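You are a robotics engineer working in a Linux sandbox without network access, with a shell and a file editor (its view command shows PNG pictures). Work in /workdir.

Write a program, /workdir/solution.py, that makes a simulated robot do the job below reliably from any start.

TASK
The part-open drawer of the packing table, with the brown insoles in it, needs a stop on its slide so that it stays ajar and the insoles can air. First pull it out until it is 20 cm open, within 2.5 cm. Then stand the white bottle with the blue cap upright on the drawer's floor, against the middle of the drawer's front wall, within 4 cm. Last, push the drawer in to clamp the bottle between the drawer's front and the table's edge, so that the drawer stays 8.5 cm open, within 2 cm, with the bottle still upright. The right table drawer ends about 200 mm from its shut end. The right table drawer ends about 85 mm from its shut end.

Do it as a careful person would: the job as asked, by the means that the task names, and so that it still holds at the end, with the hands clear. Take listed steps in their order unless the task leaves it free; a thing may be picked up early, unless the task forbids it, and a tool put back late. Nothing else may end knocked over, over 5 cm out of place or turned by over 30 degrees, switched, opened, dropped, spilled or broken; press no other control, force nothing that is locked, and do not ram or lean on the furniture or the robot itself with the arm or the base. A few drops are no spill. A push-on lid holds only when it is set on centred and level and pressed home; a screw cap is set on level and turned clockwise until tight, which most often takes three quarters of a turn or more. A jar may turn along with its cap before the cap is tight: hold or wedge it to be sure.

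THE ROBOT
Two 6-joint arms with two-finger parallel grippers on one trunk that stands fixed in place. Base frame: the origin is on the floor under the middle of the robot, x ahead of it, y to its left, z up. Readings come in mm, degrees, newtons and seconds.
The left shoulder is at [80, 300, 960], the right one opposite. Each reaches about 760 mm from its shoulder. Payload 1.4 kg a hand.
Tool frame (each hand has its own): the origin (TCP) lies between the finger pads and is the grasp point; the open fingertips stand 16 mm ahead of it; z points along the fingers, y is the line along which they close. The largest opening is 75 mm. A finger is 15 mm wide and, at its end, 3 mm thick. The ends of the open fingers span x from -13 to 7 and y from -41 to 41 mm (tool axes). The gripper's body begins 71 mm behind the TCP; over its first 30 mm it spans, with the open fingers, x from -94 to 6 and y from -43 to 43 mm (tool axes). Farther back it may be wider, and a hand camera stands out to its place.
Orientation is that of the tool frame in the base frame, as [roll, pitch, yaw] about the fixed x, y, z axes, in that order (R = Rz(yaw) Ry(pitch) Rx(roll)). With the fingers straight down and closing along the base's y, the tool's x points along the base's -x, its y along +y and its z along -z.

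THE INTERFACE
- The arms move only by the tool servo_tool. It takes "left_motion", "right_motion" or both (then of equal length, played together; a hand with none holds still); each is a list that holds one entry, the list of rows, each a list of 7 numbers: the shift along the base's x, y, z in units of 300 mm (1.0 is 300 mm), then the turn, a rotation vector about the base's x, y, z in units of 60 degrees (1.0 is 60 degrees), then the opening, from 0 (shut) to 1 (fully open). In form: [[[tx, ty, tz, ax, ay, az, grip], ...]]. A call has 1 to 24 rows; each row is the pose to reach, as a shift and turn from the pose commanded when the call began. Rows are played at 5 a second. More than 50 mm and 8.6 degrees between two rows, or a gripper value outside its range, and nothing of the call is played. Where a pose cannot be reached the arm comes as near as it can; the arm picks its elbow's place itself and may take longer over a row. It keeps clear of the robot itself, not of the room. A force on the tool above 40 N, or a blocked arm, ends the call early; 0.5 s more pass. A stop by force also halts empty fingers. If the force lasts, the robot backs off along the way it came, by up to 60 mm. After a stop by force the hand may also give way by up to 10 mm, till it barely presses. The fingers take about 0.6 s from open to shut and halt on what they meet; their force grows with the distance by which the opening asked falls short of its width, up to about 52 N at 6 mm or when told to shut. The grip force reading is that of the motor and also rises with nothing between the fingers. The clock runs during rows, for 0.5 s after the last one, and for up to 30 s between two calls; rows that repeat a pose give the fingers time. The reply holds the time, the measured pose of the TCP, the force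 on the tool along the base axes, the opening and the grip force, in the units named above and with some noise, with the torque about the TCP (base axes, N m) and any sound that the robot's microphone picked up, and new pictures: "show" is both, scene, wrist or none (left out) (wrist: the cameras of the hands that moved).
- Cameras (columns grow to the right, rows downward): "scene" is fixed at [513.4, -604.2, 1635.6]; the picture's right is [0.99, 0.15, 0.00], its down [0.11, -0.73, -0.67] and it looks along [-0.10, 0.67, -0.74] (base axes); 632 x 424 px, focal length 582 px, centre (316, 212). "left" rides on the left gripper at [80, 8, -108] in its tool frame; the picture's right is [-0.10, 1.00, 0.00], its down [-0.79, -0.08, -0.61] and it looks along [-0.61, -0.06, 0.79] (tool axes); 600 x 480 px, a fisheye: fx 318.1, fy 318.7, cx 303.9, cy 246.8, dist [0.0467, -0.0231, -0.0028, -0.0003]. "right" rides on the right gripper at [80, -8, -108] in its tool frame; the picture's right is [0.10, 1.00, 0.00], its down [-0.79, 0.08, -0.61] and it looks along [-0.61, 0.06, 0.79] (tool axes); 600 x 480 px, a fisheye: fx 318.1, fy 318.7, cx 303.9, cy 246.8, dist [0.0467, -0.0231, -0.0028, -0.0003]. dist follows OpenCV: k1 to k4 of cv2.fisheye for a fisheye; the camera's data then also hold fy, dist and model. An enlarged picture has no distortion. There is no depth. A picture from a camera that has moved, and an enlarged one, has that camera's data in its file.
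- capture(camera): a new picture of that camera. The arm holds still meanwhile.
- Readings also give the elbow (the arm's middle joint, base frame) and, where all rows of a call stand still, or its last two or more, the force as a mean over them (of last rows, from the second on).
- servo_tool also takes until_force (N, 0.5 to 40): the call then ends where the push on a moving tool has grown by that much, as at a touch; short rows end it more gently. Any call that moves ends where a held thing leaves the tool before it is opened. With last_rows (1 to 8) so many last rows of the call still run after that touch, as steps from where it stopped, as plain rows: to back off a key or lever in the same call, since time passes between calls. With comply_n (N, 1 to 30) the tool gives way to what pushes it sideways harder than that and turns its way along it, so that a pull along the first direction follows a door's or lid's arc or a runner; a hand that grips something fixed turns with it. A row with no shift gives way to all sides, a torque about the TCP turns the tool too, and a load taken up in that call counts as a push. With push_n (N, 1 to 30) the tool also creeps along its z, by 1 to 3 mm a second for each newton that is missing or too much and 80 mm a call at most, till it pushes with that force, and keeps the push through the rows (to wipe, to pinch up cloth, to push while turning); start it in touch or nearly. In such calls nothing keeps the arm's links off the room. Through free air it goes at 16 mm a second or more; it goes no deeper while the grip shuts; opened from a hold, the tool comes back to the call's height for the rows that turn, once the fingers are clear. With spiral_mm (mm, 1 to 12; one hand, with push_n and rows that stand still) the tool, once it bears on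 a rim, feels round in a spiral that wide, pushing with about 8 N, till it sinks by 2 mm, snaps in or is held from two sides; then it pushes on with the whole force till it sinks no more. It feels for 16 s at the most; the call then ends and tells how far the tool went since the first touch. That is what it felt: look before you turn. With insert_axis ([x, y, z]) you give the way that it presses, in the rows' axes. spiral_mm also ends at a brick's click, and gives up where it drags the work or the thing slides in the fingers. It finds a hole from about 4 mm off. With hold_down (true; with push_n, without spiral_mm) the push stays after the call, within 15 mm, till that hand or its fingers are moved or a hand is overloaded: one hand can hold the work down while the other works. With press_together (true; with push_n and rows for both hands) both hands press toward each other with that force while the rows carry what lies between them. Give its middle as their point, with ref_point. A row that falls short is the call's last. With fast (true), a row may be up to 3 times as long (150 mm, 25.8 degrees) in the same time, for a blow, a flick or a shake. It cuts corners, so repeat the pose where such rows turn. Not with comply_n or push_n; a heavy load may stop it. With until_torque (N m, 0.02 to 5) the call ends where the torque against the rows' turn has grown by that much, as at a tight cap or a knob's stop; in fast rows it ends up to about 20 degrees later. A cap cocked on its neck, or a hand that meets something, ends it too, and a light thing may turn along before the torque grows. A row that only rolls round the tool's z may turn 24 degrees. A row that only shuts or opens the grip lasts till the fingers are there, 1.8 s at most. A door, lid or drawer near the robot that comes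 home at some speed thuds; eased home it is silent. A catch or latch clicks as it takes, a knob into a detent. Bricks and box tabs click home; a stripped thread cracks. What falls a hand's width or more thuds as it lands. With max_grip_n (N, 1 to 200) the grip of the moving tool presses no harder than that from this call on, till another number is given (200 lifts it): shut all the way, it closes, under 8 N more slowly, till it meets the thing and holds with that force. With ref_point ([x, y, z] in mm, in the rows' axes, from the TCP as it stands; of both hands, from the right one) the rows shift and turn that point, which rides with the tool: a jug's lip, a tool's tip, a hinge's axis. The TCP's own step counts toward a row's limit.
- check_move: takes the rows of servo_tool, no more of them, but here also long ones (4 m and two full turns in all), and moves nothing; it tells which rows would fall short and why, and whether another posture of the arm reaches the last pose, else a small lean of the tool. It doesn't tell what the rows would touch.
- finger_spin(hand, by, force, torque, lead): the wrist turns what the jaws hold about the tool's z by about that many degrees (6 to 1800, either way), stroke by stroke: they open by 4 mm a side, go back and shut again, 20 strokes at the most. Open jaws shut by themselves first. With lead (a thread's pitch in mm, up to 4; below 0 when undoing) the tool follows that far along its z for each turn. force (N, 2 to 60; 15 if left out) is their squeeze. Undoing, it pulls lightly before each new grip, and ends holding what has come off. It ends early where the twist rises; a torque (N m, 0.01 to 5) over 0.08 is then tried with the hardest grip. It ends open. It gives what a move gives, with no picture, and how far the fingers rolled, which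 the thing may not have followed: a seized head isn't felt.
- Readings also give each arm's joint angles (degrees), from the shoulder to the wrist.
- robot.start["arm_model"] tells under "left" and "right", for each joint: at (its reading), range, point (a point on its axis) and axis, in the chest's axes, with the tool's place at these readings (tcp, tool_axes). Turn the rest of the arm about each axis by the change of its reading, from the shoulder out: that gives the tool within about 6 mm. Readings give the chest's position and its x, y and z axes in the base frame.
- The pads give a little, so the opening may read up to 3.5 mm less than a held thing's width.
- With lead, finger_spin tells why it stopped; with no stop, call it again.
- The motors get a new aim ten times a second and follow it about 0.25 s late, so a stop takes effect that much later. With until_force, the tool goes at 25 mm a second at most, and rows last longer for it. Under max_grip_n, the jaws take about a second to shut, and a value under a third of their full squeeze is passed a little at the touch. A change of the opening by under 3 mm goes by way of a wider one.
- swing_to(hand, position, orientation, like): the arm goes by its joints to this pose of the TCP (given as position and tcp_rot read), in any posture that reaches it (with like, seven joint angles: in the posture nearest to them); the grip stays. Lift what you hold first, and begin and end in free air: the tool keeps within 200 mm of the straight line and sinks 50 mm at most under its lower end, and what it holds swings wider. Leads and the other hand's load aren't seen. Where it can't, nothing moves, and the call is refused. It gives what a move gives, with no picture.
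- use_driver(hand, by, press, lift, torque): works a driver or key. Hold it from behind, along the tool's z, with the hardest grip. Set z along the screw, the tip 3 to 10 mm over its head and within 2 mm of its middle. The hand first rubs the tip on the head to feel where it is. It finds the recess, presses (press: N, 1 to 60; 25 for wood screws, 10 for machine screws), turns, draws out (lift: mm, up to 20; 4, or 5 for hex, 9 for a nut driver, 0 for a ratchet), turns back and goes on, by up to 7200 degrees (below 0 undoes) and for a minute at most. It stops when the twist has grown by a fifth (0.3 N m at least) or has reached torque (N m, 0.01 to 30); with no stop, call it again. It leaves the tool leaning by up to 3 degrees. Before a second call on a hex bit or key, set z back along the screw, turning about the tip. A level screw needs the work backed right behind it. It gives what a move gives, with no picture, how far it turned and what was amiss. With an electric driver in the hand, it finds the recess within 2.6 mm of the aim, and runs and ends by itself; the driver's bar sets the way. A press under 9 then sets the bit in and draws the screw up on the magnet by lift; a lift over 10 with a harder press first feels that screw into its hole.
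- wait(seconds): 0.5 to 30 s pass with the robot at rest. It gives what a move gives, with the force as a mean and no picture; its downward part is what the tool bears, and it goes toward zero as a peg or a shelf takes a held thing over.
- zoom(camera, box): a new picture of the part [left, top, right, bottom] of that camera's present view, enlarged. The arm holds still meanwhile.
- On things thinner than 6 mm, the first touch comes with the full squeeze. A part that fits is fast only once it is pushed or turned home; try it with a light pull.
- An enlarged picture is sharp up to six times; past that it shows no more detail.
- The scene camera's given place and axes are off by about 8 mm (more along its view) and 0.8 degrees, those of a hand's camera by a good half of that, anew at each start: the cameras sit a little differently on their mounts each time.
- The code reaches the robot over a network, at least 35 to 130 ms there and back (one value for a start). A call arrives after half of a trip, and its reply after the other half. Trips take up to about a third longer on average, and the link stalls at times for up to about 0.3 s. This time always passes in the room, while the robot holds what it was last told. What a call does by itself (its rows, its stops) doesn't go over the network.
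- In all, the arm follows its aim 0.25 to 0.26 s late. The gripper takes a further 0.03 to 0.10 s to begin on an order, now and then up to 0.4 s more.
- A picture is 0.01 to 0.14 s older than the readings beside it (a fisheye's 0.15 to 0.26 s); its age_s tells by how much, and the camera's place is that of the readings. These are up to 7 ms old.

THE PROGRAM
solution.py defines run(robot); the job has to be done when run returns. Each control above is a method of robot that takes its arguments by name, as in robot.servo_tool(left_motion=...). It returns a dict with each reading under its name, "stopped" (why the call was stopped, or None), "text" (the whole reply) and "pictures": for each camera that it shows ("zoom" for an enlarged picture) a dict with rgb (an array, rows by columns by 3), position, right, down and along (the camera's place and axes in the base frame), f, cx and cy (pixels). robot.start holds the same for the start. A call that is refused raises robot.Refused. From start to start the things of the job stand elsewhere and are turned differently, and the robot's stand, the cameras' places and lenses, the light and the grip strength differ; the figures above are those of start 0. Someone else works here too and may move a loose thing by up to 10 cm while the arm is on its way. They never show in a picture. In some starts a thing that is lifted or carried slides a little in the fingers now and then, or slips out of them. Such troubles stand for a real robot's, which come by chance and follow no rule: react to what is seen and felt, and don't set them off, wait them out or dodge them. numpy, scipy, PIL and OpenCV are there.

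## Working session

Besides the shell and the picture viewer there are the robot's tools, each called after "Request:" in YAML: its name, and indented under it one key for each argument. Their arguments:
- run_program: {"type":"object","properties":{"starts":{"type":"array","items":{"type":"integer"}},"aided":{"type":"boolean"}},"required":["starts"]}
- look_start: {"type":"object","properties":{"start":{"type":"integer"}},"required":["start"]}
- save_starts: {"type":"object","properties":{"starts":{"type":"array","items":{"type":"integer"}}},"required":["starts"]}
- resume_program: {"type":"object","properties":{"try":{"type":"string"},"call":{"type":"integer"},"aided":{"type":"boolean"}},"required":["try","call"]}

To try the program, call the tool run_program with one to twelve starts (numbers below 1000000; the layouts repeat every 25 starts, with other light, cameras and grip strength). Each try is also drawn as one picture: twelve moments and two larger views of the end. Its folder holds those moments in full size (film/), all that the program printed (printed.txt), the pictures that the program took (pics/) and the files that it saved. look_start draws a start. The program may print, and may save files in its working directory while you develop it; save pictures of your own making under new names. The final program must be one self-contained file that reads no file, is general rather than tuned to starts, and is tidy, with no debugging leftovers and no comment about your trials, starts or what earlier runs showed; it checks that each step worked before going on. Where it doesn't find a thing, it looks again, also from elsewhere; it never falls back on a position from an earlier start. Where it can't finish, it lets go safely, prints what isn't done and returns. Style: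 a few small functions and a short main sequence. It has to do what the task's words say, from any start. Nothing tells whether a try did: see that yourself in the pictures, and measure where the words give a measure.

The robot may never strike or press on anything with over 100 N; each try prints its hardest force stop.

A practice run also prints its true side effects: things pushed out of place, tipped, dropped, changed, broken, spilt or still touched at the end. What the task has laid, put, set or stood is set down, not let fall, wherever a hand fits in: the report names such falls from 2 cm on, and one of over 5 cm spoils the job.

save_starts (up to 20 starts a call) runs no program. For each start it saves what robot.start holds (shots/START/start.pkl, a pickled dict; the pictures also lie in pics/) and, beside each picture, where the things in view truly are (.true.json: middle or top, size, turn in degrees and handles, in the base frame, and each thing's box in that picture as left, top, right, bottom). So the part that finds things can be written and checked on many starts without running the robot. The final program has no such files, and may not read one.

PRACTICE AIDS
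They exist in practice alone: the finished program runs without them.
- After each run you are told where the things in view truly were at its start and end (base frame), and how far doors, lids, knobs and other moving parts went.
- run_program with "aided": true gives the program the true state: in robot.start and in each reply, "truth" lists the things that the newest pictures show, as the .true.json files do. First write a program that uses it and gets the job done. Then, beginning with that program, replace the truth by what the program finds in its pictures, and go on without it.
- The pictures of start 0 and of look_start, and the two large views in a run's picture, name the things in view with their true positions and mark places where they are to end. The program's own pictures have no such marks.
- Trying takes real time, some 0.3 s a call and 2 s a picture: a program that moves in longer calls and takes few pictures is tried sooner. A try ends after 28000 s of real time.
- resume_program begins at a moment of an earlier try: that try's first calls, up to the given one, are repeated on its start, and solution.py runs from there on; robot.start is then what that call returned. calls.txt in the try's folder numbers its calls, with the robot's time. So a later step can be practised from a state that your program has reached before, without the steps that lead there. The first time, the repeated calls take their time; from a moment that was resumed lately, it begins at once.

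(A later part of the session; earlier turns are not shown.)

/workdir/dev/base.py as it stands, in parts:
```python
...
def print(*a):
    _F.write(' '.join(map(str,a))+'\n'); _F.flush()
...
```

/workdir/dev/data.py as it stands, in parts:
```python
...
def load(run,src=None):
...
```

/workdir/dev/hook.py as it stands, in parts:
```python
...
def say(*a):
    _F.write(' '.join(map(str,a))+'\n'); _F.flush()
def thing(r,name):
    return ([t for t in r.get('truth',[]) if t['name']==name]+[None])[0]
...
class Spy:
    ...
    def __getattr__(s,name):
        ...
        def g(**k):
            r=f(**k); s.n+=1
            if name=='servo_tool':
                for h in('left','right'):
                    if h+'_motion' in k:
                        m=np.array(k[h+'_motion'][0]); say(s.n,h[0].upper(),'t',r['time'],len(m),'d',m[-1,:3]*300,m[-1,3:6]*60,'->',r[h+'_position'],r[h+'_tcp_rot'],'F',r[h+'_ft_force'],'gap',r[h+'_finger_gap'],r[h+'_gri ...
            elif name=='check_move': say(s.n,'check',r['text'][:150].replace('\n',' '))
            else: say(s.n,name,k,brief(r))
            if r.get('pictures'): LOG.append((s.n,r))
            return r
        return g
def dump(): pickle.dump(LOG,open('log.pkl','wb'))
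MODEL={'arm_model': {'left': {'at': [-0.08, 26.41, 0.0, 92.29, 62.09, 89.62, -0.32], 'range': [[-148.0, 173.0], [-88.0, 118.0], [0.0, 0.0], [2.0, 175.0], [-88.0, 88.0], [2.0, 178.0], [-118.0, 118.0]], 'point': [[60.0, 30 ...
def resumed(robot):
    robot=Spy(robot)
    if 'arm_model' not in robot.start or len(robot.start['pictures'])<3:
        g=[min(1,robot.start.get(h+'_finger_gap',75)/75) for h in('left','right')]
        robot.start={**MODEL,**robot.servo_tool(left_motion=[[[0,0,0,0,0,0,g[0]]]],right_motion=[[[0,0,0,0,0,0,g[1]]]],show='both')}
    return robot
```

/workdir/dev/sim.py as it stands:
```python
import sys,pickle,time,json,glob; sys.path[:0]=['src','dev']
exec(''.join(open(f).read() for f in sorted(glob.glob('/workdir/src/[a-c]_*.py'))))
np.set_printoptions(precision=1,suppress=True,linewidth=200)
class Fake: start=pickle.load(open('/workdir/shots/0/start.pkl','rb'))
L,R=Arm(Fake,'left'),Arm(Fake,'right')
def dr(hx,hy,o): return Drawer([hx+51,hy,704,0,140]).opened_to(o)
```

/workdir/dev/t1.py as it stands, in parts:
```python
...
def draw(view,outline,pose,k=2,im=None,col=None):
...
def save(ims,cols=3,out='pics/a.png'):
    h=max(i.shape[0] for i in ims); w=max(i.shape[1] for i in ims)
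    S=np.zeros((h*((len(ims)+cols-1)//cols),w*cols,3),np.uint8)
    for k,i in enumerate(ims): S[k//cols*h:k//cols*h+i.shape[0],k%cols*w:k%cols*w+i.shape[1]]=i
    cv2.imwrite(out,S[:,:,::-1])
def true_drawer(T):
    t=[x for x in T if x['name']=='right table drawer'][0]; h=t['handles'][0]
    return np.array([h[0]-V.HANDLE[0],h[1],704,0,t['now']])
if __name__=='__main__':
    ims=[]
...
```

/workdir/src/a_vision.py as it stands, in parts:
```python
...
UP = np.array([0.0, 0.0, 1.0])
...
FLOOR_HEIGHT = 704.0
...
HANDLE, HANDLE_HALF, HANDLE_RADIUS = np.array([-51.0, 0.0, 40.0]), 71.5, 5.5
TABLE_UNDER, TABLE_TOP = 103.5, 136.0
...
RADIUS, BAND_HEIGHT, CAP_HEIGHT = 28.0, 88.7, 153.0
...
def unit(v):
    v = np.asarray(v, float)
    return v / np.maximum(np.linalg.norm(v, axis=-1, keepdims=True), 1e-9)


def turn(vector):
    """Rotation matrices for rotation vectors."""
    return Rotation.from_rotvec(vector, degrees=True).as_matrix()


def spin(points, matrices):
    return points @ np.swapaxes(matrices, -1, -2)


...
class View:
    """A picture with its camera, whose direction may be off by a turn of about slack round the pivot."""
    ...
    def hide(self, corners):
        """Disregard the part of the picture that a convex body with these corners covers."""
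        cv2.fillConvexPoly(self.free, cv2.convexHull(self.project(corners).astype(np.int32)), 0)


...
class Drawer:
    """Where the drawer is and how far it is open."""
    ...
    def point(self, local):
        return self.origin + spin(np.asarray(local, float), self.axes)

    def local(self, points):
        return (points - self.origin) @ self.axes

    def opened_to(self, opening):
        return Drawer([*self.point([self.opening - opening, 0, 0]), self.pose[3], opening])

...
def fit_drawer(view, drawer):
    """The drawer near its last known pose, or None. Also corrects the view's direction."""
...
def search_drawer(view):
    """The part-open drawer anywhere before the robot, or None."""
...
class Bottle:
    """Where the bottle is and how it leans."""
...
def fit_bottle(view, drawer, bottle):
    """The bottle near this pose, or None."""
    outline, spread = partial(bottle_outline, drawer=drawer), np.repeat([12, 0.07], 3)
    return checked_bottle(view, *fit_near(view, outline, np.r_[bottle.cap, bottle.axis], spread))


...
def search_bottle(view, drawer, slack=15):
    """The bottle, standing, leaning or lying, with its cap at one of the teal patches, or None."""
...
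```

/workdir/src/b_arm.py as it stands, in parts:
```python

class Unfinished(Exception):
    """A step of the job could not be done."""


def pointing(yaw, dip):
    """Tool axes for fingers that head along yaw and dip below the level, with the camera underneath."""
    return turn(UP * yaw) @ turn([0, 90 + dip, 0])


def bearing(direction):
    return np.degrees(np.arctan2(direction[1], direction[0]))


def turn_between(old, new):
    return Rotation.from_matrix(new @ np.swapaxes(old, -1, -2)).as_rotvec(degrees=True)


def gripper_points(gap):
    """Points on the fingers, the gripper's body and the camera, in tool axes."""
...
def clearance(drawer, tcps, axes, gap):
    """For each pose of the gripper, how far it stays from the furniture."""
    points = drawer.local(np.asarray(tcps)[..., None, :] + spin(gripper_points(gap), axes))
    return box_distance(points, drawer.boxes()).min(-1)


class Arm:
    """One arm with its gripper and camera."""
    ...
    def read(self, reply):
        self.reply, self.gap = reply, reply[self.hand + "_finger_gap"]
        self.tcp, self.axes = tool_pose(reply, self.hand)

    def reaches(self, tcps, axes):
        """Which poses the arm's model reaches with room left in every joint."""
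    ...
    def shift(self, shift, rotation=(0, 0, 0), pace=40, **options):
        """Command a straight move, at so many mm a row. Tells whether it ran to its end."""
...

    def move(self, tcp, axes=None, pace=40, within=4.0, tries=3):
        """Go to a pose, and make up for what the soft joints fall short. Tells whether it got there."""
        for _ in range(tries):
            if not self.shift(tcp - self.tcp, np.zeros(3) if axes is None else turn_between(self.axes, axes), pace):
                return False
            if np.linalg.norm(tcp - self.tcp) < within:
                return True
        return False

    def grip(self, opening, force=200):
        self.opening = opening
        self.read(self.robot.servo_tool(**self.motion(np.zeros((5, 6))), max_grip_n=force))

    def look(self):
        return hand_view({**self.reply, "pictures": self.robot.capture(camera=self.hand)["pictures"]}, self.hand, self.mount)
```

```bash
cd /workdir && python - <<'E'
p='src/b_arm.py'; s=open(p).read()
old=s[s.index('    def move(self'):s.index('    def grip(')]
new='''    def move(self, tcp, axes=None, pace=40, within=4.0, tries=3):
        """Go to a pose, and make up for what the soft joints fall short. Tells whether it got near."""
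        for _ in range(tries):
            rotation = np.zeros(3) if axes is None else turn_between(self.axes, axes)
            if not self.shift(tcp - self.tcp, rotation, pace) or np.linalg.norm(tcp - self.tcp) > 45:
                return False
            if np.linalg.norm(tcp - self.tcp) < within:
                break
        return True

    def travel(self, tcp, axes):
        """Go to a pose by way of a height that clears the drawer and what is in it."""
        if self.tcp[2] < TRAVEL_HEIGHT - 20:
            self.move(np.r_[self.tcp[:2], TRAVEL_HEIGHT], tries=1)
        if tcp[2] < TRAVEL_HEIGHT - 20:
            self.move(np.r_[tcp[:2], TRAVEL_HEIGHT], axes, tries=1)
        return self.move(tcp, axes, tries=2)

    def park(self):
        if np.linalg.norm(self.tcp - self.home[0]) > 25:
            self.travel(*self.home)

'''
s=s.replace(old,new)
s=s.replace('''

class Unfinished''','''

TRAVEL_HEIGHT = FLOOR_HEIGHT + 200


class Unfinished''',1)
open(p,'w').write(s)
E
cat > src/c_job.py <<'E'


PULLED, CLAMPED, WIDE_OPEN = 200.0, 85.0, 300.0
GRIP_HEIGHT = 150.0  # the bottle is taken by its cap, which stands out above the drawer's walls
TIPPED = 15.0  # a bottle that leans more than this does not stand
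GRASPS = np.array([pointing(yaw, dip) for yaw in range(0, 360, 10) for dip in range(-20, 201, 10)])


class Bench:
    """The two arms, and the drawer as it was last seen."""

    def __init__(self, robot):
        self.robot, self.drawer = robot, None
        self.arms = [Arm(robot, "left"), Arm(robot, "right")]

    def scene(self):
        return View(self.robot.capture(camera="scene")["pictures"]["scene"])

    def other(self, arm):
        return self.arms[arm is self.arms[0]]

    def sees_drawer(self, view):
        seen = fit_drawer(view, self.drawer)
        self.drawer = seen or self.drawer
        return seen is not None

    def peer(self, arm):
        """Put a hand where its camera looks along the inside of the front wall."""
        arm.opening = 1.0
        arm.travel(self.drawer.point([45, arm.side * 170, 205]), pointing(self.drawer.pose[3] - arm.side * 90, 58))

    def views(self):
        """Pictures of the drawer and the table from ever more places."""
        yield self.scene()
        for arm in self.arms:
            self.peer(arm)
            yield arm.look()
            arm.park()
        for arm in self.arms:
            arm.travel(self.drawer.point([self.drawer.edge - 130, arm.side * 130, 330]), pointing(-arm.side * 25, 40))
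            yield arm.look()
            arm.park()


def find_drawer(bench):
    for attempt in range(3):
        bench.drawer = search_drawer(bench.scene())
        if bench.drawer and sum(bench.sees_drawer(arm.look()) for arm in bench.arms[::-1]):
            return
        for arm in bench.arms:
            arm.move(arm.home[0] + np.array([-40, 50 * arm.side, 0]) * (attempt + 1))
    raise Unfinished("the drawer was not found")


def find_bottle(bench):
    for view in bench.views():
        bottle = bench.sees_drawer(view) and search_bottle(view, bench.drawer)
        if bottle:
            return bottle
    return None


def upon(axis):
    """The shortest turn that lays the upward direction along axis."""
    return turn(unit(np.cross(UP, axis)) * np.degrees(np.arccos(np.clip(axis[2], -1, 1))))


def best_pose(arms, drawer, options, route, wish, gap):
    """The arm and tool axes, nearest to the wish, that reach along a route and keep off the furniture."""
    room = np.min([clearance(drawer, tcp, options, gap) for tcp in route], axis=0)
    best = np.inf, None, None
    for arm in arms:
        cost = np.linalg.norm(turn_between(wish(arm), options), axis=1) - 4 * np.minimum(room, 15)
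        cost += 0.3 * np.linalg.norm(route[-1] - arm.home[0])
        usable = (room > -2) & (options[:, 2, 2] < -0.1)
        for tcp in (route[0], route[-1]):
            if usable.any():
                usable[usable] = arm.reaches(np.broadcast_to(tcp, (len(options), 3))[usable], options[usable])
        if usable.any() and cost[usable].min() < best[0]:
            best = cost[usable].min(), arm, options[usable][np.argmin(cost[usable])]
    return best[1:]


def facing(arm, point, dip):
    """Tool axes that head from the arm's shoulder toward a point."""
    return pointing(bearing(point - [0, arm.home[0][1], 0]), dip)


def slide(bench, opening, within):
    """Take the drawer by its handle and bring it to an opening, or as near as it goes."""
    drawer = bench.drawer
    ends = [drawer.opened_to(opening).point(HANDLE), drawer.point(HANDLE)]
    arm = min(bench.arms, key=lambda arm: np.linalg.norm(ends[1] - arm.home[0]))
    leans = [drawer.axes @ turn([0, -19, 0]) @ pointing(-arm.side * 90, dip) for dip in (73, 83, 63, 53)]
    axes = max(leans, key=lambda axes: arm.reaches(np.array(ends), np.array([axes] * 2)).sum())
    bench.other(arm).park()
    arm.opening = 0.55
    arm.travel(drawer.point(HANDLE) - 130 * axes[:, 2], axes)
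    for attempt in range(4):
        if bench.sees_drawer(arm.look()) and abs(bench.drawer.opening - opening) < within:
            arm.park()
            return
        way = bench.drawer.inward * np.sign(bench.drawer.opening - opening)
        arm.move(bench.drawer.point(HANDLE), axes, pace=20)
        arm.grip(0)
        if 7 < arm.gap < 18:
            begin = arm.tcp
            arm.move(begin + way * abs(bench.drawer.opening - opening), pace=10, tries=2 if opening < CLAMPED else 3)
            bench.drawer = bench.drawer.opened_to(bench.drawer.opening - (arm.tcp - begin) @ bench.drawer.inward)
            arm.shift(-12 * way)
        arm.grip(0.55)
        arm.move(bench.drawer.point(HANDLE) - 130 * axes[:, 2], axes, tries=2)
    arm.park()
    raise Unfinished(f"the drawer is {bench.drawer.opening:.0f} mm open instead of {opening:.0f} mm")


def neck(bottle):
    return bottle.foot + GRIP_HEIGHT * bottle.axis


def jaw_opening(bottle):
    return 0.62 if bottle.tilt > TIPPED else 1.0


def plan_grasp(arms, drawer, bottle):
    options = upon(bottle.axis if bottle.tilt > TIPPED else UP) @ GRASPS
    route = [neck(bottle) - back * options[..., 2] for back in (100, 60, 30)] + [neck(bottle)]
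    wish = partial(facing, point=bottle.cap, dip=35 + 0.4 * bottle.tilt)
    return best_pose(arms, drawer, options, route, wish, 75 * jaw_opening(bottle))


def close_in(bench, arm, axes, bottle):
    """Bring the open fingers round the cap, looking on the way. Gives the bottle as last seen, or None."""
    arm.opening = jaw_opening(bottle)
    arm.travel(neck(bottle) - 120 * axes[:, 2], axes)
    view = arm.look()
    bench.sees_drawer(view)
    bottle = fit_bottle(view, bench.drawer, bottle) or search_bottle(view, bench.drawer, 25)
    axes = bottle and plan_grasp([arm], bench.drawer, bottle)[1]
    if axes is None:
        return None
    arm.opening = jaw_opening(bottle)
    for back in (100, 45, 0)[:3 if bottle.tilt < TIPPED else 1]:
        arm.move(neck(bottle) - back * axes[:, 2], axes, pace=20, within=3)
        bottle = fit_bottle(arm.look(), bench.drawer, bottle)
        if bottle is None:
            return None
    return bottle if arm.move(neck(bottle), axes, pace=15, within=2) else None


def holds(arm):
    return arm.opening == 0 and 22 < arm.gap < 40


def swing_upright(bench, arm, bottle):
    """Raise a tipped bottle by its cap, held so lightly that it swings round and hangs straight."""
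    x, y, z = bench.drawer.local(bottle.foot)
    edge = bench.drawer.edge
    spot = [max(x, edge + 60), y, TABLE_TOP + 170] if z > TABLE_UNDER else [85, np.clip(y, -60, 0), 170]
    begin, axes, end = arm.tcp, arm.axes, bench.drawer.point(spot)
    rotation = turn_between(axes, facing(arm, end, 20 if z > TABLE_UNDER else 50))
    arm.grip(0, force=5)
    for part in (0.2, 0.4, 0.6, 0.8, 1):
        if holds(arm):
            shares = [part, part, np.sin(part * np.pi / 2)]
            arm.move(begin + (end - begin) * shares, turn(rotation * part ** 2) @ axes, pace=12, tries=2)


def carry_in(bench, arm):
    """Lift the bottle and take it to hang over the drawer's floor, clear of the walls."""
    drawer = bench.drawer
    route = drawer.point([[70, 0, 300], [70, 0, 195], [45, 0, 175], [RADIUS, 0, GRIP_HEIGHT]])
    options = turn(np.outer(range(-60, 61, 5), UP)) @ arm.axes
    dip = -np.degrees(np.arcsin(arm.axes[2, 2]))
    axes = best_pose([arm], drawer, options, route[1:], partial(facing, point=route[-1], dip=dip), arm.gap)[1]
    height = arm.tcp[2] + 30
    steps = [(np.r_[arm.tcp[:2], height], arm.axes), (np.r_[route[0, :2], height], axes), (route[1], axes)]
    for tcp, axes in steps[2 * (height < route[0, 2]):]:
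        if holds(arm):
            arm.move(tcp, axes, pace=20, within=7)


def set_down(bench, arm):
    """Lower the held bottle against the front wall, guided by the other hand's camera."""
    watcher, held = bench.other(arm), np.r_[0, 0, 3, UP]
    bench.peer(watcher)
    for x, height in ((45, 25), (RADIUS + 5, 12), (RADIUS + 2, 8), (RADIUS + 2, 3)):
        if not holds(arm):
            return
        view = watcher.look()
        bottle = Bottle(held + np.r_[arm.tcp, 0, 0, 0])
        if bench.sees_drawer(view):
            view.hide(arm.tcp + spin(gripper_points(arm.gap)[:40], arm.axes))
            bottle = fit_bottle(view, bench.drawer, bottle) or bottle
        held[:3] = bottle.cap - arm.tcp
        goal = bench.drawer.point([x, 0, height + CAP_HEIGHT])
        arm.move(goal - held[:3], upon(bottle.axis).T @ arm.axes, pace=8, within=2)
    arm.move(arm.tcp - 8 * UP, pace=4, tries=2)


def let_go(arm):
    arm.grip(max(arm.opening, 0.8))
    arm.move(arm.tcp - 40 * arm.axes[:, 2] + 50 * UP, pace=20, tries=1)
    arm.park()


def in_place(drawer, bottle):
    x, y, z = drawer.local(bottle.foot)
    return bottle.tilt < 8 and abs(x - RADIUS) < 9 and abs(y) < 28 and abs(z) < 15


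def stand_bottle(bench):
    """Take the bottle from wherever it is to the front wall, until it is seen standing there."""
    bottle = find_bottle(bench)
    for attempt in range(8):
        arm, axes = plan_grasp(bench.arms, bench.drawer, bottle) if bottle else (None, None)
        if arm is None and bench.drawer.opening > WIDE_OPEN - 20:
            raise Unfinished("the bottle is out of sight or out of reach")
        if arm is None:
            slide(bench, WIDE_OPEN, 20)
        else:
            bench.other(arm).park()
            bottle = close_in(bench, arm, axes, bottle)
            if bottle:
                if bottle.tilt > TIPPED:
                    swing_upright(bench, arm, bottle)
                arm.grip(0)
                carry_in(bench, arm)
                if holds(arm):
                    set_down(bench, arm)
            let_go(arm)
            view = bench.other(arm).look()
            bottle = bench.sees_drawer(view) and search_bottle(view, bench.drawer)
            if bottle and in_place(bench.drawer, bottle):
                return
        for arm in bench.arms:
            arm.park()
        bottle = find_bottle(bench)
    raise Unfinished("the bottle does not stand against the front wall")


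def run(robot):
    bench = Bench(robot)
    try:
        find_drawer(bench)
        slide(bench, PULLED, 10)
        stand_bottle(bench)
        slide(bench, CLAMPED - 10, 18)
    except Unfinished as reason:
        print("Not done:", reason)
    for arm in bench.arms:
        arm.park()
E
python - <<'E'
p='/workdir/dev/hook.py'; s=open(p).read()
s=s.replace("if r.get('pictures'): LOG.append((s.n,r))","if r.get('pictures'): LOG.append((s.n,r)); TRUTH['pic']=r; TRUTH['n']=s.n")
s=s.replace("LOG=[]","LOG=[]; TRUTH={}; FITS=[]")
s=s.replace("def dump(): pickle.dump(LOG,open('log.pkl','wb'))","def dump(): pickle.dump(LOG,open('log.pkl','wb')); pickle.dump(FITS,open('fits.pkl','wb'))")
open(p,'w').write(s)
E
cat > dev/watch.py <<'E'
import time as _t, copy as _c, traceback as _tb
def _true():
    r=TRUTH.get('pic',{}); d,b,l=thing(r,'right table drawer'),thing(r,'sole wash bottle'),thing(r,'lid')
    D=d and Drawer([d['handles'][0][0]+51,d['handles'][0][1],704,0,d['now']])
    B=b and l and Bottle([*l['centre'],*(np.array(l['centre'])-b['centre'])])
    return D,B
_bf=best_fit
def best_fit(*a,**k):
    r=_bf(*a,**k); TRUTH['score']=round(float(r[1]),2); TRUTH['pose']=r[0]; return r
def _wrap(name):
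    f=globals()[name]
    def g(*a,**k):
        t=_t.process_time(); TRUTH['score']=None
        if name in('fit_drawer','fit_bottle','search_bottle'): v0=a[0]; rec=dict(n=TRUTH.get('n'),fn=name,place=v0.place,axes=v0.axes,pivot=v0.pivot,slack=v0.slack,free=np.packbits(v0.free>.5),drawer=a[1].pose,guess=np.r_[a[2].cap,a[2].axis] if name=='fit_bottle' else None)
        else: say('>>',name,*[x for x in a if isinstance(x,(int,float))])
        r=f(*a,**k); D,B=_true(); t=round(_t.process_time()-t,1)
        if name=='fit_drawer': say('   drawer',TRUTH['score'],r and r.pose,'err',r and D and r.pose-D.pose,'fix',TRUTH['pose'][5:],t,'s')
        elif name in('fit_bottle','search_bottle'):
            say('  ',name,TRUTH['score'],r and f'cap {a[1].local(r.cap)} foot {a[1].local(r.foot)} tilt {r.tilt:.0f}',*(['| true cap',D.local(B.cap),'foot',D.local(B.foot),'abs err',r and r.cap-B.cap] if D and B else []),t,'s')
        elif name=='best_pose': say('   pose',r[0] and (r[0].hand,'yaw',round(bearing(r[1][:,2])),'dip',round(-np.degrees(np.arcsin(r[1][2,2]))),'y_z',round(r[1][2,1],2),'room',round(float(clearance(a[1],a[3][-1],r[1],a[5])))),t,'s')
        if name in('fit_drawer','fit_bottle','search_bottle'): FITS.append({**rec,'pose':TRUTH.get('pose'),'score':TRUTH['score'],'ok':r is not None})
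        return r
    globals()[name]=g
for _n in 'fit_drawer fit_bottle search_bottle best_pose slide close_in swing_upright carry_in set_down let_go find_bottle'.split(): _wrap(_n)
_run=run
def run(robot):
    robot=resumed(robot)
    try: _run(robot)
    except Exception: print(_tb.format_exc()[-900:])
    finally: dump()
E
cat > mk.sh <<'E'
#!/bin/bash
cat src/a_vision.py src/b_arm.py src/c_job.py dev/hook.py dev/watch.py "$@" > solution.py
E
./mk.sh && python -c "
import sys; sys.path.insert(0,'dev')
from sim import *
D=dr(432,30,200)
for cap in ([639,-18,993],[700,36,993],[590,-88,993],[780,0,993]):
    t=time.time(); a,G=plan_grasp([L,R],D,Bottle([*cap,0,0,1])); print(a and (a.hand,bearing(G[:,2]),np.degrees(np.arcsin(-G[2,2]))),time.time()-t)
"
```

```text
('right', np.float64(20.0), np.float64(29.99999999999998)) 0.5978589057922363
('left', np.float64(-19.999999999999993), np.float64(19.99999999999999)) 0.5329530239105225
('right', np.float64(20.0), np.float64(39.999999999999986)) 0.5332624912261963
None 0.5304126739501953
```

Request:
run_program:
  starts: [0,3]
  aided: true

```text
start 0: the program ran to its end; ended at 520 s after 339 calls; force stops 1, the hardest at 40 N; side effects: none; picture: runs/014_start0/film.png
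truly, at the start (base frame, mm): right table drawer middle [609.0, 30.0, 732.0], slid to 140.0 (shut 0.0, open 340.0); sole wash bottle middle [639.0, -18.0, 919.0], turned -101.0 degrees; right insole middle [645.0, 149.0, 709.0], turned -92.0 degrees; right insole middle [651.0, 151.0, 706.0], turned -89.0 degrees; lid middle [639.0, -18.0, 993.0], turned -101.0 degrees; emergency stop button middle [679.0, -572.0, 929.0], slid to 0.0 (shut 0.0, open 8.0); red stop button middle [679.0, -638.0, 912.0], slid to -0.0 (shut 0.0, open 4.0)
truly, at the end (base frame, mm): right table drawer middle [547.0, 30.0, 732.0], slid to 202.1 (shut 0.0, open 340.0); sole wash bottle middle [465.0, 54.0, 783.0], turned -70.0 degrees; inside of the right drawer top [621.0, 30.0, 704.0], turned -90.0 degrees; lid middle [465.0, 54.0, 857.0], turned -70.0 degrees; right insole middle [583.0, 149.0, 709.0], turned -92.0 degrees; right insole middle [589.0, 151.0, 706.0], turned -89.0 degrees; emergency stop button middle [679.0, -572.0, 929.0], slid to 0.0 (shut 0.0, open 8.0); left insole middle [690.0, -79.0, 706.0], turned -90.0 degrees; left insole middle [696.0, 39.0, 706.0], turned -90.0 degrees; red stop button middle [679.0, -638.0, 912.0], slid to -0.0 (shut 0.0, open 4.0)
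truly, parts that move: right table drawer slides from 0 (shut) to 340 (open) mm: 140 at the start, 140 to 202.1 on the way, 202.1 at the end; emergency stop button slides from 0 (shut) to 8 (open) mm: 0 at the start, 0 to 0 on the way, 0 at the end; red stop button slides from 0 (shut) to 4 (open) mm: -0 at the start, -0 to -0 on the way, -0 at the end; small right shoe strap turns from 0 (shut) to 47 (open) degrees: 22 at the start, 22 to 22 on the way, 22 at the end; small right shoe tongue turns from 0 (shut) to -55 (open) degrees: -50 at the start, -50 to -50 on the way, -50 at the end
Not done: the bottle does not stand against the front wall

start 3: the program ran to its end; ended at 591 s after 384 calls; force stops 3, the hardest at 40 N; side effects: none; picture: runs/014_start3/film.png
truly, at the start (base frame, mm): right table drawer middle [659.0, 80.0, 732.0], slid to 140.0 (shut 0.0, open 340.0); sole wash bottle middle [701.0, 23.0, 919.0], turned -157.0 degrees; inside of the right drawer top [733.0, 80.0, 704.0], turned -90.0 degrees; right insole middle [695.0, 199.0, 709.0], turned -92.0 degrees; right insole middle [701.0, 201.0, 706.0], turned -89.0 degrees; emergency stop button middle [729.0, -522.0, 929.0], slid to 0.0 (shut 0.0, open 8.0); lid middle [701.0, 23.0, 993.0], turned -157.0 degrees; red stop button middle [729.0, -588.0, 912.0], slid to -0.0 (shut 0.0, open 4.0)
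truly, at the end (base frame, mm): right table drawer middle [592.0, 80.0, 732.0], slid to 206.7 (shut 0.0, open 340.0); sole wash bottle middle [512.0, 77.0, 783.0], turned -157.0 degrees; inside of the right drawer top [666.0, 80.0, 704.0], turned -90.0 degrees; lid middle [512.0, 77.0, 857.0], turned -157.0 degrees; right insole middle [628.0, 199.0, 709.0], turned -92.0 degrees; right insole middle [635.0, 201.0, 706.0], turned -89.0 degrees; emergency stop button middle [729.0, -522.0, 929.0], slid to 0.0 (shut 0.0, open 8.0); red stop button middle [729.0, -588.0, 912.0], slid to -0.0 (shut 0.0, open 4.0); left insole middle [742.0, 89.0, 706.0], turned -90.0 degrees
truly, parts that move: right table drawer slides from 0 (shut) to 340 (open) mm: 140 at the start, 140 to 206.9 on the way, 206.7 at the end; emergency stop button slides from 0 (shut) to 8 (open) mm: 0 at the start, 0 to 0 on the way, 0 at the end; red stop button slides from 0 (shut) to 4 (open) mm: -0 at the start, -0 to -0 on the way, -0 at the end; small right shoe strap turns from 0 (shut) to 47 (open) degrees: 22 at the start, 22 to 22 on the way, 22 at the end; small right shoe tongue turns from 0 (shut) to -55 (open) degrees: -50 at the start, -50 to -50 on the way, -50 at the end; detector power button slides from 0 (shut) to 3 (open) mm: -0 at the start, -0 to -0 on the way, -0 at the end; small right shoe strap middle turns from 0 (shut) to 43 (open) degrees: 17.9 at the start, 17.9 to 17.9 on the way, 17.9 at the end; small right shoe strap root turns from 0 (shut) to 33 (open) degrees: 8 at the start, 8 to 8 on the way, 8 at the end
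Not done: the bottle does not stand against the front wall
```

```bash
cd /workdir && sed -n 1,125p runs/014_start0/trace.txt | cut -c1-215
```

```text
1 capture {'camera': 'scene'} B[639.0, -18.0, 919.0] tilt 0 cap[639.0, -18.0, 993.0] open 140.0
   drawer 0.6 [475.7  26.7 713.6   0.4 142.1] err [-7.3 -3.3  9.6  0.4  2.1] fix [-0.5  0.1  0. ] 0.4 s
2 capture {'camera': 'right'} B[639.0, -18.0, 919.0] tilt 0 cap[639.0, -18.0, 993.0] open 140.0
   drawer 0.6 [476.4  30.9 704.3   0.3 137.2] err [-6.6  0.9  0.3  0.3 -2.8] fix [-1.1 -2.8  2.6] 0.7 s
3 capture {'camera': 'left'} B[639.0, -18.0, 919.0] tilt 0 cap[639.0, -18.0, 993.0] open 140.0
   drawer 0.64 [482.5  29.8 703.1   0.3 138.3] err [-0.5 -0.2 -0.9  0.3 -1.7] fix [-1.3 -3.1 -1. ] 0.7 s
>> slide 200.0 10
4 L t 6.6 14 d [  -3.1 -232.3   12.4] [  1.3 -29.1 -90.7] -> [390.9, 68.5, 903.7] [160.3, 15.7, 85.0] F [6.6, -3.3, 1.2] gap 41.0 0.2 
5 L t 7.8 3 d [ -0.1  -1.3 -43.1] [-0.4 -0.1 -0.3] -> [392.7, 65.7, 867.1] [159.7, 16.4, 84.7] F [0.4, 0.6, 1.3] gap 41.0 0.1 
6 L t 8.8 2 d [-1.9  1.5 -6.5] [ 0.4  0.4 -0.2] -> [391.0, 66.8, 860.7] [159.9, 16.3, 84.7] F [0.5, 0.2, 1.7] gap 41.0 0.1 
7 capture {'camera': 'left'} B[639.0, -18.0, 919.0] tilt 0 cap[639.0, -18.0, 993.0] open 140.0
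   drawer 0.65 [485.7  37.4 696.3   0.3 140.1] err [ 2.7  7.4 -7.7  0.3  0.1] fix [-2.  -2.3 -1.3] 0.6 s
8 L t 11.7 8 d [  43.7  -29.7 -124.4] [ 0.3  0.3 -0.1] -> [431.1, 39.1, 732.1] [161.1, 15.5, 84.4] F [-2.9, 2.0, 1.3] gap 41.0 0.0 
9 L t 12.7 2 d [ 3.6 -2.   4.2] [-0.6 -0.8  0.5] -> [435.3, 36.6, 734.0] [160.3, 16.2, 84.4] F [1.1, -0.5, 1.0] gap 41.0 0.0 
10 L t 14.7 5 d [0. 0. 0.] [0. 0. 0.] -> [437.6, 36.0, 734.7] [159.8, 16.4, 84.4] F [-1.7, 0.7, 0.7] gap 11.8 52.0 
11 L t 16.6 7 d [-59.9  -0.4   0. ] [0. 0. 0.] -> [391.1, 35.3, 734.8] [157.7, 16.7, 84.2] F [5.7, -1.1, 0.2] gap 11.8 51.7 
12 L t 17.8 3 d [-13.4   0.3  -0.1] [0. 0. 0.] -> [377.6, 35.6, 734.8] [157.7, 16.6, 84.2] F [5.3, -2.3, 0.2] gap 11.8 51.6 
13 L t 18.8 2 d [12.   0.1  0. ] [0. 0. 0.] -> [378.9, 36.6, 734.6] [158.6, 16.3, 84.6] F [-1.3, 2.4, 0.5] gap 11.8 52.8 
14 L t 20.6 5 d [0. 0. 0.] [0. 0. 0.] -> [375.4, 37.7, 733.7] [159.5, 16.0, 84.6] F [-0.9, 1.1, 0.3] gap 41.4 0.1 
15 L t 22.2 5 d [-41.4  36.8 120.2] [ 0.   0.7 -0.1] -> [333.5, 73.1, 853.8] [160.7, 16.1, 84.5] F [1.1, -1.0, -1.5] gap 41.4 0.0 
16 capture {'camera': 'left'} B[639.0, -18.0, 919.0] tilt 0 cap[639.0, -18.0, 993.0] open 199.2
   drawer 0.68 [427.6  38.8 696.4   0.3 200.1] err [ 3.6  8.8 -7.6  0.3  0.9] fix [-2.1 -2.4 -1.3] 0.6 s
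17 L t 24.0 3 d [ 0.   0.  50.2] [0. 0. 0.] -> [332.5, 74.8, 899.9] [161.0, 15.9, 84.6] F [-0.8, 1.5, -1.5] gap 41.4 0.1 
18 L t 27.4 14 d [ 61.4 224.7  -8.3] [-0.8 28.4 90.9] -> [392.9, 298.5, 897.3] [179.8, 0.1, 179.3] F [-3.1, -0.3, -1.0] gap 41.4 0.1 
19 L t 28.4 2 d [ 1.   1.  -5.7] [-0.6  0.9  0.5] -> [394.7, 297.9, 891.2] [-179.6, -1.2, 179.9] F [-4.0, -1.1, -0.8] gap 41.4 0.2 
>> find_bottle
20 capture {'camera': 'scene'} B[639.0, -18.0, 919.0] tilt 0 cap[639.0, -18.0, 993.0] open 199.2
   drawer 0.49 [421.4  41.3 699.9   0.3 202.5] err [-2.6 11.3 -4.1  0.3  3.3] fix [-0.5 -0.2 -0.2] 0.4 s
   search_bottle 0.78 cap [216.1 -61.4 303.6] foot [216.2 -63.1 150.6] tilt 1 | true cap [215. -48. 289.] foot [215. -48. 136.] abs err [-1.1 -0.9 10.4] 0.7 s
>> best_pose 75.0
   pose ('right', 'yaw', 20, 'dip', 30, 'y_z', np.float64(0.0), 'room', 148) 0.5 s
>> close_in
21 R t 32.7 10 d [146.3 247.4 175.7] [ 10.9 -60.   18.2] -> [535.9, -56.0, 1057.8] [179.6, 59.7, -160.5] F [-3.0, -2.3, 0.4] gap 74.9 0.1 
22 R t 33.7 2 d [4.3 1.5 2.6] [-0.1 -0.4  0.2] -> [541.9, -53.9, 1063.0] [179.6, 60.5, -160.5] F [-3.7, -2.5, -2.0] gap 74.9 0.2 
23 capture {'camera': 'right'} B[639.0, -18.0, 919.0] tilt 0 cap[639.0, -18.0, 993.0] open 199.2
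   drawer 0.43 None err None fix [ 1.1 -2.5  1.7] 0.5 s
   fit_bottle 0.69 cap [215.8 -64.9 275.5] foot [206.7 -62.9 122.8] tilt 4 | true cap [215. -48. 289.] foot [215. -48. 136.] abs err [ -1.4  -4.4 -17.6] 0.8 s
>> best_pose 75.0
   pose ('right', 'yaw', 20, 'dip', 40, 'y_z', np.float64(0.0), 'room', 121) 0.5 s
24 R t 36.8 3 d [ 23.6   5.4 -26.3] [-3.8  9.8  0.2] -> [567.0, -47.3, 1039.4] [-179.4, 50.4, -159.1] F [-7.6, -3.6, -4.3] gap 74.9 0.2 
25 R t 37.7 2 d [-1.5 -1.2 -2.7] [ 0.2  0.5 -0.4] -> [566.4, -47.6, 1039.2] [-179.6, 50.2, -159.4] F [-0.5, 0.0, 0.4] gap 74.9 0.1 
26 capture {'camera': 'right'} B[639.0, -18.0, 919.0] tilt 0 cap[639.0, -18.0, 993.0] open 199.2
   fit_bottle 0.75 cap [216.8 -68.6 278.5] foot [205.6 -66.6 125.9] tilt 4 | true cap [215. -48. 289.] foot [215. -48. 136.] abs err [ -0.3  -8.  -14.7] 0.8 s
27 R t 40.0 4 d [ 39.6   9.9 -34.9] [ 0.2  0.3 -0.3] -> [601.2, -40.1, 1002.1] [179.9, 49.0, -160.4] F [-6.8, -2.2, -2.2] gap 74.9 0.0 
28 R t 41.0 2 d [4.8 2.4 2.2] [ 0.3 -1.   0.3] -> [608.0, -36.9, 1005.3] [179.5, 50.2, -160.5] F [-4.1, -2.2, -1.7] gap 74.9 0.0 
29 capture {'camera': 'right'} B[639.0, -18.0, 919.0] tilt 0 cap[639.0, -18.0, 993.0] open 199.2
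   fit_bottle 0.73 cap [219.  -68.  281.6] foot [208.6 -65.9 129. ] tilt 4 | true cap [215. -48. 289.] foot [215. -48. 136.] abs err [  1.8  -7.5 -11.5] 0.8 s
30 R t 43.5 4 d [ 32.6  11.5 -26.8] [-0.4  0.1  0.1] -> [642.2, -23.5, 973.6] [-179.7, 49.3, -159.7] F [-2.1, -0.5, 0.2] gap 74.9 0.1 
31 R t 44.5 2 d [-1.6 -1.9  4.9] [ 0.4 -0.6 -0.1] -> [640.1, -26.4, 968.6] [180.0, 49.4, -159.9] F [-2.0, -1.0, -3.5] gap 74.9 0.1 
32 R t 45.5 2 d [0.5 1.  9.9] [ 0.2 -0.6 -0.1] -> [643.1, -24.1, 988.8] [179.9, 51.4, -160.0] F [1.5, 1.9, 1.1] gap 74.9 0.0 
33 capture {'camera': 'right'} B[639.0, -18.0, 919.0] tilt 0 cap[639.0, -18.0, 993.0] open 199.2
   fit_bottle 0.77 cap [222.7 -66.7 283.7] foot [210.  -65.2 131.3] tilt 5 | true cap [215. -48. 289.] foot [215. -48. 136.] abs err [ 5.5 -6.1 -9.4] 0.8 s
34 R t 47.4 2 d [ 1.1  0.  -8.2] [-0.5  1.3 -0.1] -> [643.4, -24.4, 980.6] [-179.9, 49.9, -159.8] F [7.6, 3.4, 0.2] gap 74.9 0.0 
35 R t 49.4 5 d [0. 0. 0.] [0. 0. 0.] -> [642.8, -23.2, 981.1] [179.7, 49.7, -160.1] F [-1.9, -1.7, 0.7] gap 30.4 52.3 
>> carry_in
>> best_pose 30.4
   pose ('right', 'yaw', 35, 'dip', 40, 'y_z', np.float64(0.0), 'room', 44) 0.0 s
36 R t 50.2 3 d [ 0.  0. 30.] [0. 0. 0.] -> [640.7, -25.0, 990.1] [179.5, 50.0, -160.2] F [-4.0, -1.7, -1.3] gap 30.4 52.4 
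37 R t 51.0 3 d [ 2.1  1.8 21. ] [-0.2  0.2 -0.1] -> [636.1, -27.3, 982.5] [179.9, 48.1, -159.9] F [-5.6, -2.8, -1.2] gap 30.4 52.5 
38 R t 51.8 3 d [ 6.7  4.1 28.6] [ 0.7 -1.5 -0. ] -> [638.4, -25.6, 999.1] [179.5, 50.4, -160.2] F [-4.2, -1.7, 1.1] gap 30.4 51.8 
39 R t 54.4 10 d [-147.    67.3   12. ] [-0.4  0.6 14.9] -> [488.6, 37.4, 980.3] [-179.6, 45.0, -144.8] F [2.0, 1.9, -2.0] gap 30.4 52.1 
40 R t 55.6 3 d [ 2.8  4.3 30.8] [ 3.1 -3.6  0.2] -> [490.5, 38.5, 1005.5] [179.7, 48.9, -145.3] F [0.6, 0.2, -4.0] gap 30.4 52.1 
41 R t 57.5 7 d [   0.9    3.2 -110.6] [ 0.5 -0.7  0.2] -> [489.4, 40.0, 912.8] [179.5, 51.1, -145.4] F [0.0, 0.2, -0.8] gap 30.4 52.4 
42 R t 58.5 2 d [  2.    1.7 -17.9] [-0.9  1.1  0.1] -> [488.9, 39.8, 890.7] [179.8, 49.2, -145.0] F [-2.2, -1.6, -0.9] gap 30.4 51.9 
>> set_down
43 L t 61.9 14 d [ 70.7 -86.3  13.7] [-25.6 -26.3 -86.7] -> [466.3, 215.5, 905.6] [-179.6, 31.6, 91.3] F [-1.8, 0.7, 0.5] gap 74.5 0.1 
44 L t 62.9 2 d [-0.9 -3.9 -0.7] [-0.4 -0.3 -0.7] -> [466.7, 211.2, 906.3] [179.9, 32.3, 90.2] F [1.3, 0.3, 1.4] gap 74.5 0.1 
45 capture {'camera': 'left'} B[489.0, 45.0, 830.0] tilt 2 cap[488.0, 48.0, 905.0] open 199.2
   drawer 0.63 [424.8  39.1 700.4   0.3 196. ] err [ 0.8  9.1 -3.6  0.3 -3.2] fix [-0.9 -3.6 -0.5] 0.7 s
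   fit_bottle 0.58 cap [ 63.9  11.5 198.9] foot [63.8  4.9 46. ] tilt 2 | true cap [ 64.  18. 201.] foot [66.  11.9 48.1] abs err [ 0.7  3.  -5.7] 0.9 s
46 R t 66.2 5 d [-18.9 -11.6 -20.9] [ 2.5 -0.1  0. ] -> [471.5, 29.1, 860.7] [177.5, 50.3, -146.9] F [3.2, 3.3, -3.6] gap 30.4 52.0 
47 R t 67.4 3 d [-1.5 -0.9  9.1] [0.6 0.  0.1] -> [472.0, 29.9, 870.7] [176.7, 51.1, -147.4] F [3.7, 3.5, -3.6] gap 30.4 52.3 
48 R t 68.4 2 d [-2.  -1.7 -0.9] [-0.2  0.4  0. ] -> [469.7, 28.5, 869.8] [176.2, 50.7, -147.6] F [2.8, 2.5, -4.8] gap 30.4 52.0 
49 capture {'camera': 'left'} B[468.0, 37.0, 809.0] tilt 1 cap[467.0, 37.0, 884.0] open 199.2
   drawer 0.64 [424.3  40.7 701.    0.3 195. ] err [ 0.3 10.7 -3.   0.3 -4.2] fix [-1.  -3.3 -0.5] 0.7 s
   fit_bottle 0.54 cap [ 43.8  -0.6 177.9] foot [42.9 -1.8 24.9] tilt 1 | true cap [ 43.   7. 180.] foot [45.  7. 27.] abs err [ 1.1  3.4 -5.1] 0.9 s
50 R t 71.5 4 d [-10.8   0.5 -12.9] [ 0.4 -0.4 -0. ] -> [458.2, 26.6, 857.5] [176.1, 50.4, -147.3] F [4.8, 1.9, -3.4] gap 30.4 51.5 
51 R t 72.5 2 d [ 0.7  2.4 -0.6] [ 0.6 -0.6 -0.4] -> [458.7, 29.1, 858.3] [175.9, 51.6, -147.7] F [3.1, 2.2, -3.1] gap 30.4 52.3 
52 capture {'camera': 'left'} B[459.0, 37.0, 798.0] tilt 2 cap[458.0, 36.0, 873.0] open 199.2
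   drawer 0.58 [424.2  43.6 701.5   0.3 194.1] err [ 0.2 13.6 -2.5  0.3 -5.1] fix [-1.  -3.1 -0.5] 0.7 s
   fit_bottle 0.54 cap [ 31.8  18.9 180.6] foot [32.1 29.  27.9] tilt 4 | true cap [ 34.   6. 169.] foot [36.  8. 16.] abs err [-2.1 26.7  9. ] 1.0 s
53 R t 75.8 5 d [ -1.7 -18.9 -19.6] [-3.8  0.1  0. ] -> [456.2, 14.5, 845.6] [179.7, 50.5, -144.8] F [1.1, 2.3, -1.4] gap 30.4 51.7 
54 R t 77.0 3 d [ 0.8 -4.3 -6.9] [-1.2  0.5  0. ] -> [457.0, 10.7, 843.2] [-179.3, 50.0, -144.0] F [-1.9, 0.1, -0.6] gap 30.4 52.0 
55 R t 78.0 2 d [-0.  -0.5 -4.5] [-0.4  0.5  0. ] -> [457.5, 11.2, 843.1] [-179.2, 50.0, -143.9] F [-3.3, -2.5, 0.1] gap 30.4 52.4 
56 capture {'camera': 'left'} B[457.0, 17.0, 784.0] tilt 3 cap[455.0, 20.0, 858.0] open 199.2
   drawer 0.57 [425.   46.4 702.    0.4 193.5] err [ 1.  16.4 -2.   0.4 -5.7] fix [-1.  -3.2 -0.5] 0.7 s
   fit_bottle 0.54 cap [ 31.5  -4.9 162.1] foot [29.5 -4.9  9.1] tilt 1 | true cap [ 31. -10. 154.] foot [ 35.1 -16.2   1.2] abs err [ 1.5 21.6  6.1] 0.9 s
57 R t 80.8 3 d [-1.5  4.9 -6.1] [-0.  -0.7 -0. ] -> [461.2, 16.3, 843.0] [-179.2, 51.5, -143.8] F [-1.9, -1.2, 2.2] gap 30.4 51.9 
58 R t 81.8 2 d [-5.2 -0.2 -6. ] [-0.9  0.5 -0.1] -> [459.7, 18.3, 842.7] [-177.8, 51.8, -143.1] F [-2.7, -2.4, 2.4] gap 30.4 51.6 
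59 R t 82.8 2 d [-3.7 -2.2 -5.7] [-0.4  1.2  0.3] -> [459.7, 18.2, 842.5] [-177.9, 51.8, -143.2] F [-1.5, -2.1, 3.3] gap 30.4 52.2 
60 R t 84.0 3 d [ 0.  0. -8.] [0. 0. 0.] -> [463.6, 22.2, 842.1] [-178.1, 53.2, -143.3] F [-0.7, -1.1, 5.0] gap 30.4 51.9 
61 R t 85.4 4 d [-3.9 -4.  -7.6] [0. 0. 0.] -> [464.0, 22.0, 841.3] [-178.2, 54.7, -143.4] F [0.4, -0.2, 6.2] gap 30.4 52.0 
>> let_go
62 R t 87.1 5 d [0. 0. 0.] [0. 0. 0.] -> [457.9, 17.1, 826.7] [-178.1, 52.6, -143.1] F [0.7, 0.1, 1.8] gap 60.4 0.1 
63 R t 88.9 6 d [-26.2 -18.   74.3] [0. 0. 0.] -> [428.3, -4.9, 889.5] [-177.9, 50.8, -142.7] F [2.5, 2.3, -1.9] gap 60.4 0.0 
64 R t 91.5 10 d [ -34.4 -297.    -4.8] [-15.2  50.1 -33.8] -> [391.6, -301.3, 886.2] [-179.8, -0.6, 179.5] F [-7.0, 0.6, -0.7] gap 60.4 0.0 
65 capture {'camera': 'left'} B[473.0, 27.0, 783.0] tilt 0 cap[473.0, 27.0, 857.0] open 199.1
   drawer 0.64 [425.8  47.5 702.3   0.4 193.1] err [ 1.8 17.5 -1.7  0.4 -6. ] fix [-0.9 -3.5 -0.6] 0.7 s
   search_bottle 0.63 cap [ 47.4 -18.4 150. ] foot [ 45.5 -17.4  -3. ] tilt 1 | true cap [ 49.  -3. 153.] foot [49. -3.  0.] abs err [ 0.4  2.4 -4.6] 1.9 s
66 L t 97.6 14 d [-72.8  88.3 -14.7] [25.5 26.3 86.7] -> [391.2, 293.9, 889.8] [-178.8, -0.3, 179.1] F [-4.4, 0.0, 0.2] gap 74.5 0.0 
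67 L t 98.6 2 d [2.7 5.6 1.8] [0.8 0.5 0.7] -> [393.8, 300.3, 891.2] [-179.7, -0.9, -180.0] F [-4.7, -0.6, -0.4] gap 74.5 0.1 
>> find_bottle
68 capture {'camera': 'scene'} B[473.0, 27.0, 783.0] tilt 0 cap[473.0, 27.0, 857.0] open 199.1
   drawer 0.55 [422.5  27.9 711.1   0.3 199.3] err [-1.5 -2.1  7.1  0.3  0.2] fix [-0.5 -0.2 -0.2] 0.4 s
   search_bottle 0.43 cap [42.3 85.  52.9] foot [183.7 119.2   5.7] tilt 72 | true cap [ 49.  -3. 153.] foot [49. -3.  0.] abs err [ -8.7  86.1 -93. ] 0.6 s
>> best_pose 46.5
   pose ('left', 'yaw', 40, 'dip', 65, 'y_z', np.float64(0.23), 'room', 17) 0.5 s
>> close_in
69 L t 102.4 7 d [  34.1 -219.    12.8] [ 15.2 -21.2   6.8] -> [426.4, 82.9, 905.2] [166.3, 20.6, -175.7] F [-4.6, 3.4, -1.1] gap 46.7 0.0 
70 L t 103.4 2 d [  1.5  -1.6 -33.5] [ 0.5 -0.3  0.3] -> [430.5, 80.4, 876.0] [165.8, 21.1, -175.1] F [0.7, 0.0, 0.5] gap 46.7 0.0 
71 L t 104.3 2 d [-2.6  0.9 -4.3] [-0.   0.2 -0.5] -> [427.9, 82.0, 867.3] [165.6, 20.9, -175.3] F [2.3, -1.4, 1.0] gap 46.7 0.1 
72 capture {'camera': 'left'} B[473.0, 27.0, 783.0] tilt 0 cap[473.0, 27.0, 857.0] open 199.1
   drawer 0.68 [426.8  35.1 700.9   0.4 199.8] err [ 2.8  5.1 -3.1  0.4  0.7] fix [-2.3 -1.5 -0.8] 0.7 s
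   fit_bottle 0.42 None | true cap [ 49.  -3. 153.] foot [49. -3.  0.] abs err None 0.9 s
   search_bottle 0.44 cap [202.  -48.5  58.5] foot [ 289.5 -168.6   22.1] tilt 76 | true cap [ 49.  -3. 153.] foot [49. -3.  0.] abs err [156.1 -39.2 -97.5] 2.3 s
>> best_pose 46.5
   pose None 0.5 s
>> let_go
73 L t 110.8 5 d [0. 0. 0.] [0. 0. 0.] -> [426.9, 82.5, 867.1] [165.4, 20.7, -175.4] F [-2.3, 2.6, 0.2] gap 59.7 0.0 
74 L t 112.6 6 d [-12.8 -11.1  86.2] [0. 0. 0.] -> [414.1, 72.2, 943.2] [164.6, 19.6, -175.9] F [0.2, 1.4, -1.8] gap 59.7 0.1 
75 L t 114.6 7 d [-20.2 227.3 -51.6] [-16.4  19.7  -6.8] -> [395.8, 298.8, 904.0] [-179.2, 1.1, -179.2] F [-2.5, 0.6, 0.6] gap 59.7 0.1 
76 L t 115.6 2 d [ -1.9   0.7 -12.4] [ 0.4  1.9 -1. ] -> [393.7, 298.5, 891.4] [-179.4, -1.1, 179.9] F [-0.5, 1.1, 1.2] gap 59.7 0.0 
77 capture {'camera': 'right'} B[473.0, 27.0, 783.0] tilt 0 cap[473.0, 27.0, 857.0] open 199.1
   drawer 0.61 [420.6  28.7 702.4   0.3 197. ] err [-3.4 -1.3 -1.6  0.3 -2.1] fix [-1.6 -3.2  2.1] 0.7 s
   search_bottle 0.56 cap [ 32.4 -35.   99.8] foot [83.7 79.6 12.4] tilt 55 | true cap [ 49.  -3. 153.] foot [49. -3.  0.] abs err [-19.9 -33.2 -54.8] 1.1 s
```

```bash
cd /workdir && cat > dev/fits.py <<'E'
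import sys; sys.path[:0]=['src','dev']
from t1 import *
from functools import partial
def thing(r,name): return ([t for t in r.get('truth',[]) if t['name']==name]+[None])[0]
def records(run):
    L=dict(pickle.load(open(f'runs/{run}/log.pkl','rb')))
    for f in pickle.load(open(f'runs/{run}/fits.pkl','rb')):
        r=L[f['n']]; cam=list(r['pictures'])[0]; v=View(r['pictures'][cam])
        v.place,v.axes,v.pivot,v.slack=f['place'],f['axes'],f['pivot'],f['slack']; v.free=np.unpackbits(f['free'])[:v.free.size].reshape(v.free.shape).astype(np.float32)
        b,l,d=thing(r,'sole wash bottle'),thing(r,'lid'),thing(r,'right table drawer')
        f.update(view=v,cam=cam,run=run,B=b and l and Bottle([*l['centre'],*(np.array(l['centre'])-b['centre'])]),D=d and Drawer(true_drawer([d])))
        yield f
def picture(f,pose=None,k=1):
    v=f['view']; pose=f['pose'] if pose is None else pose
    o=drawer_outline if f['fn']=='fit_drawer' else partial(bottle_outline,drawer=Drawer(f['drawer']))
    im=cv2.resize((v.rgb*(0.6+0.4*v.free[...,None])).astype(np.uint8),None,fx=k,fy=k,interpolation=cv2.INTER_CUBIC)
    if pose is not None: draw(v,o,pose,k,im)
    cv2.putText(im,f"{f['run']} {f['n']} {f['cam']} {f['fn']} {f['score']}",(4,14),0,.5,(255,255,0),1)
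    return im
if __name__=='__main__':
    run=sys.argv[1]; want=sys.argv[2:]
    F={(str(f['n'])+('d' if f['fn']=='fit_drawer' else '')):f for f in records(run)}
    save([picture(F[w]) for w in want],3 if len(want)>4 else 2)
E
python dev/fits.py 014_start0 45 52 65 68 72 77
```

```text
(no output)
```

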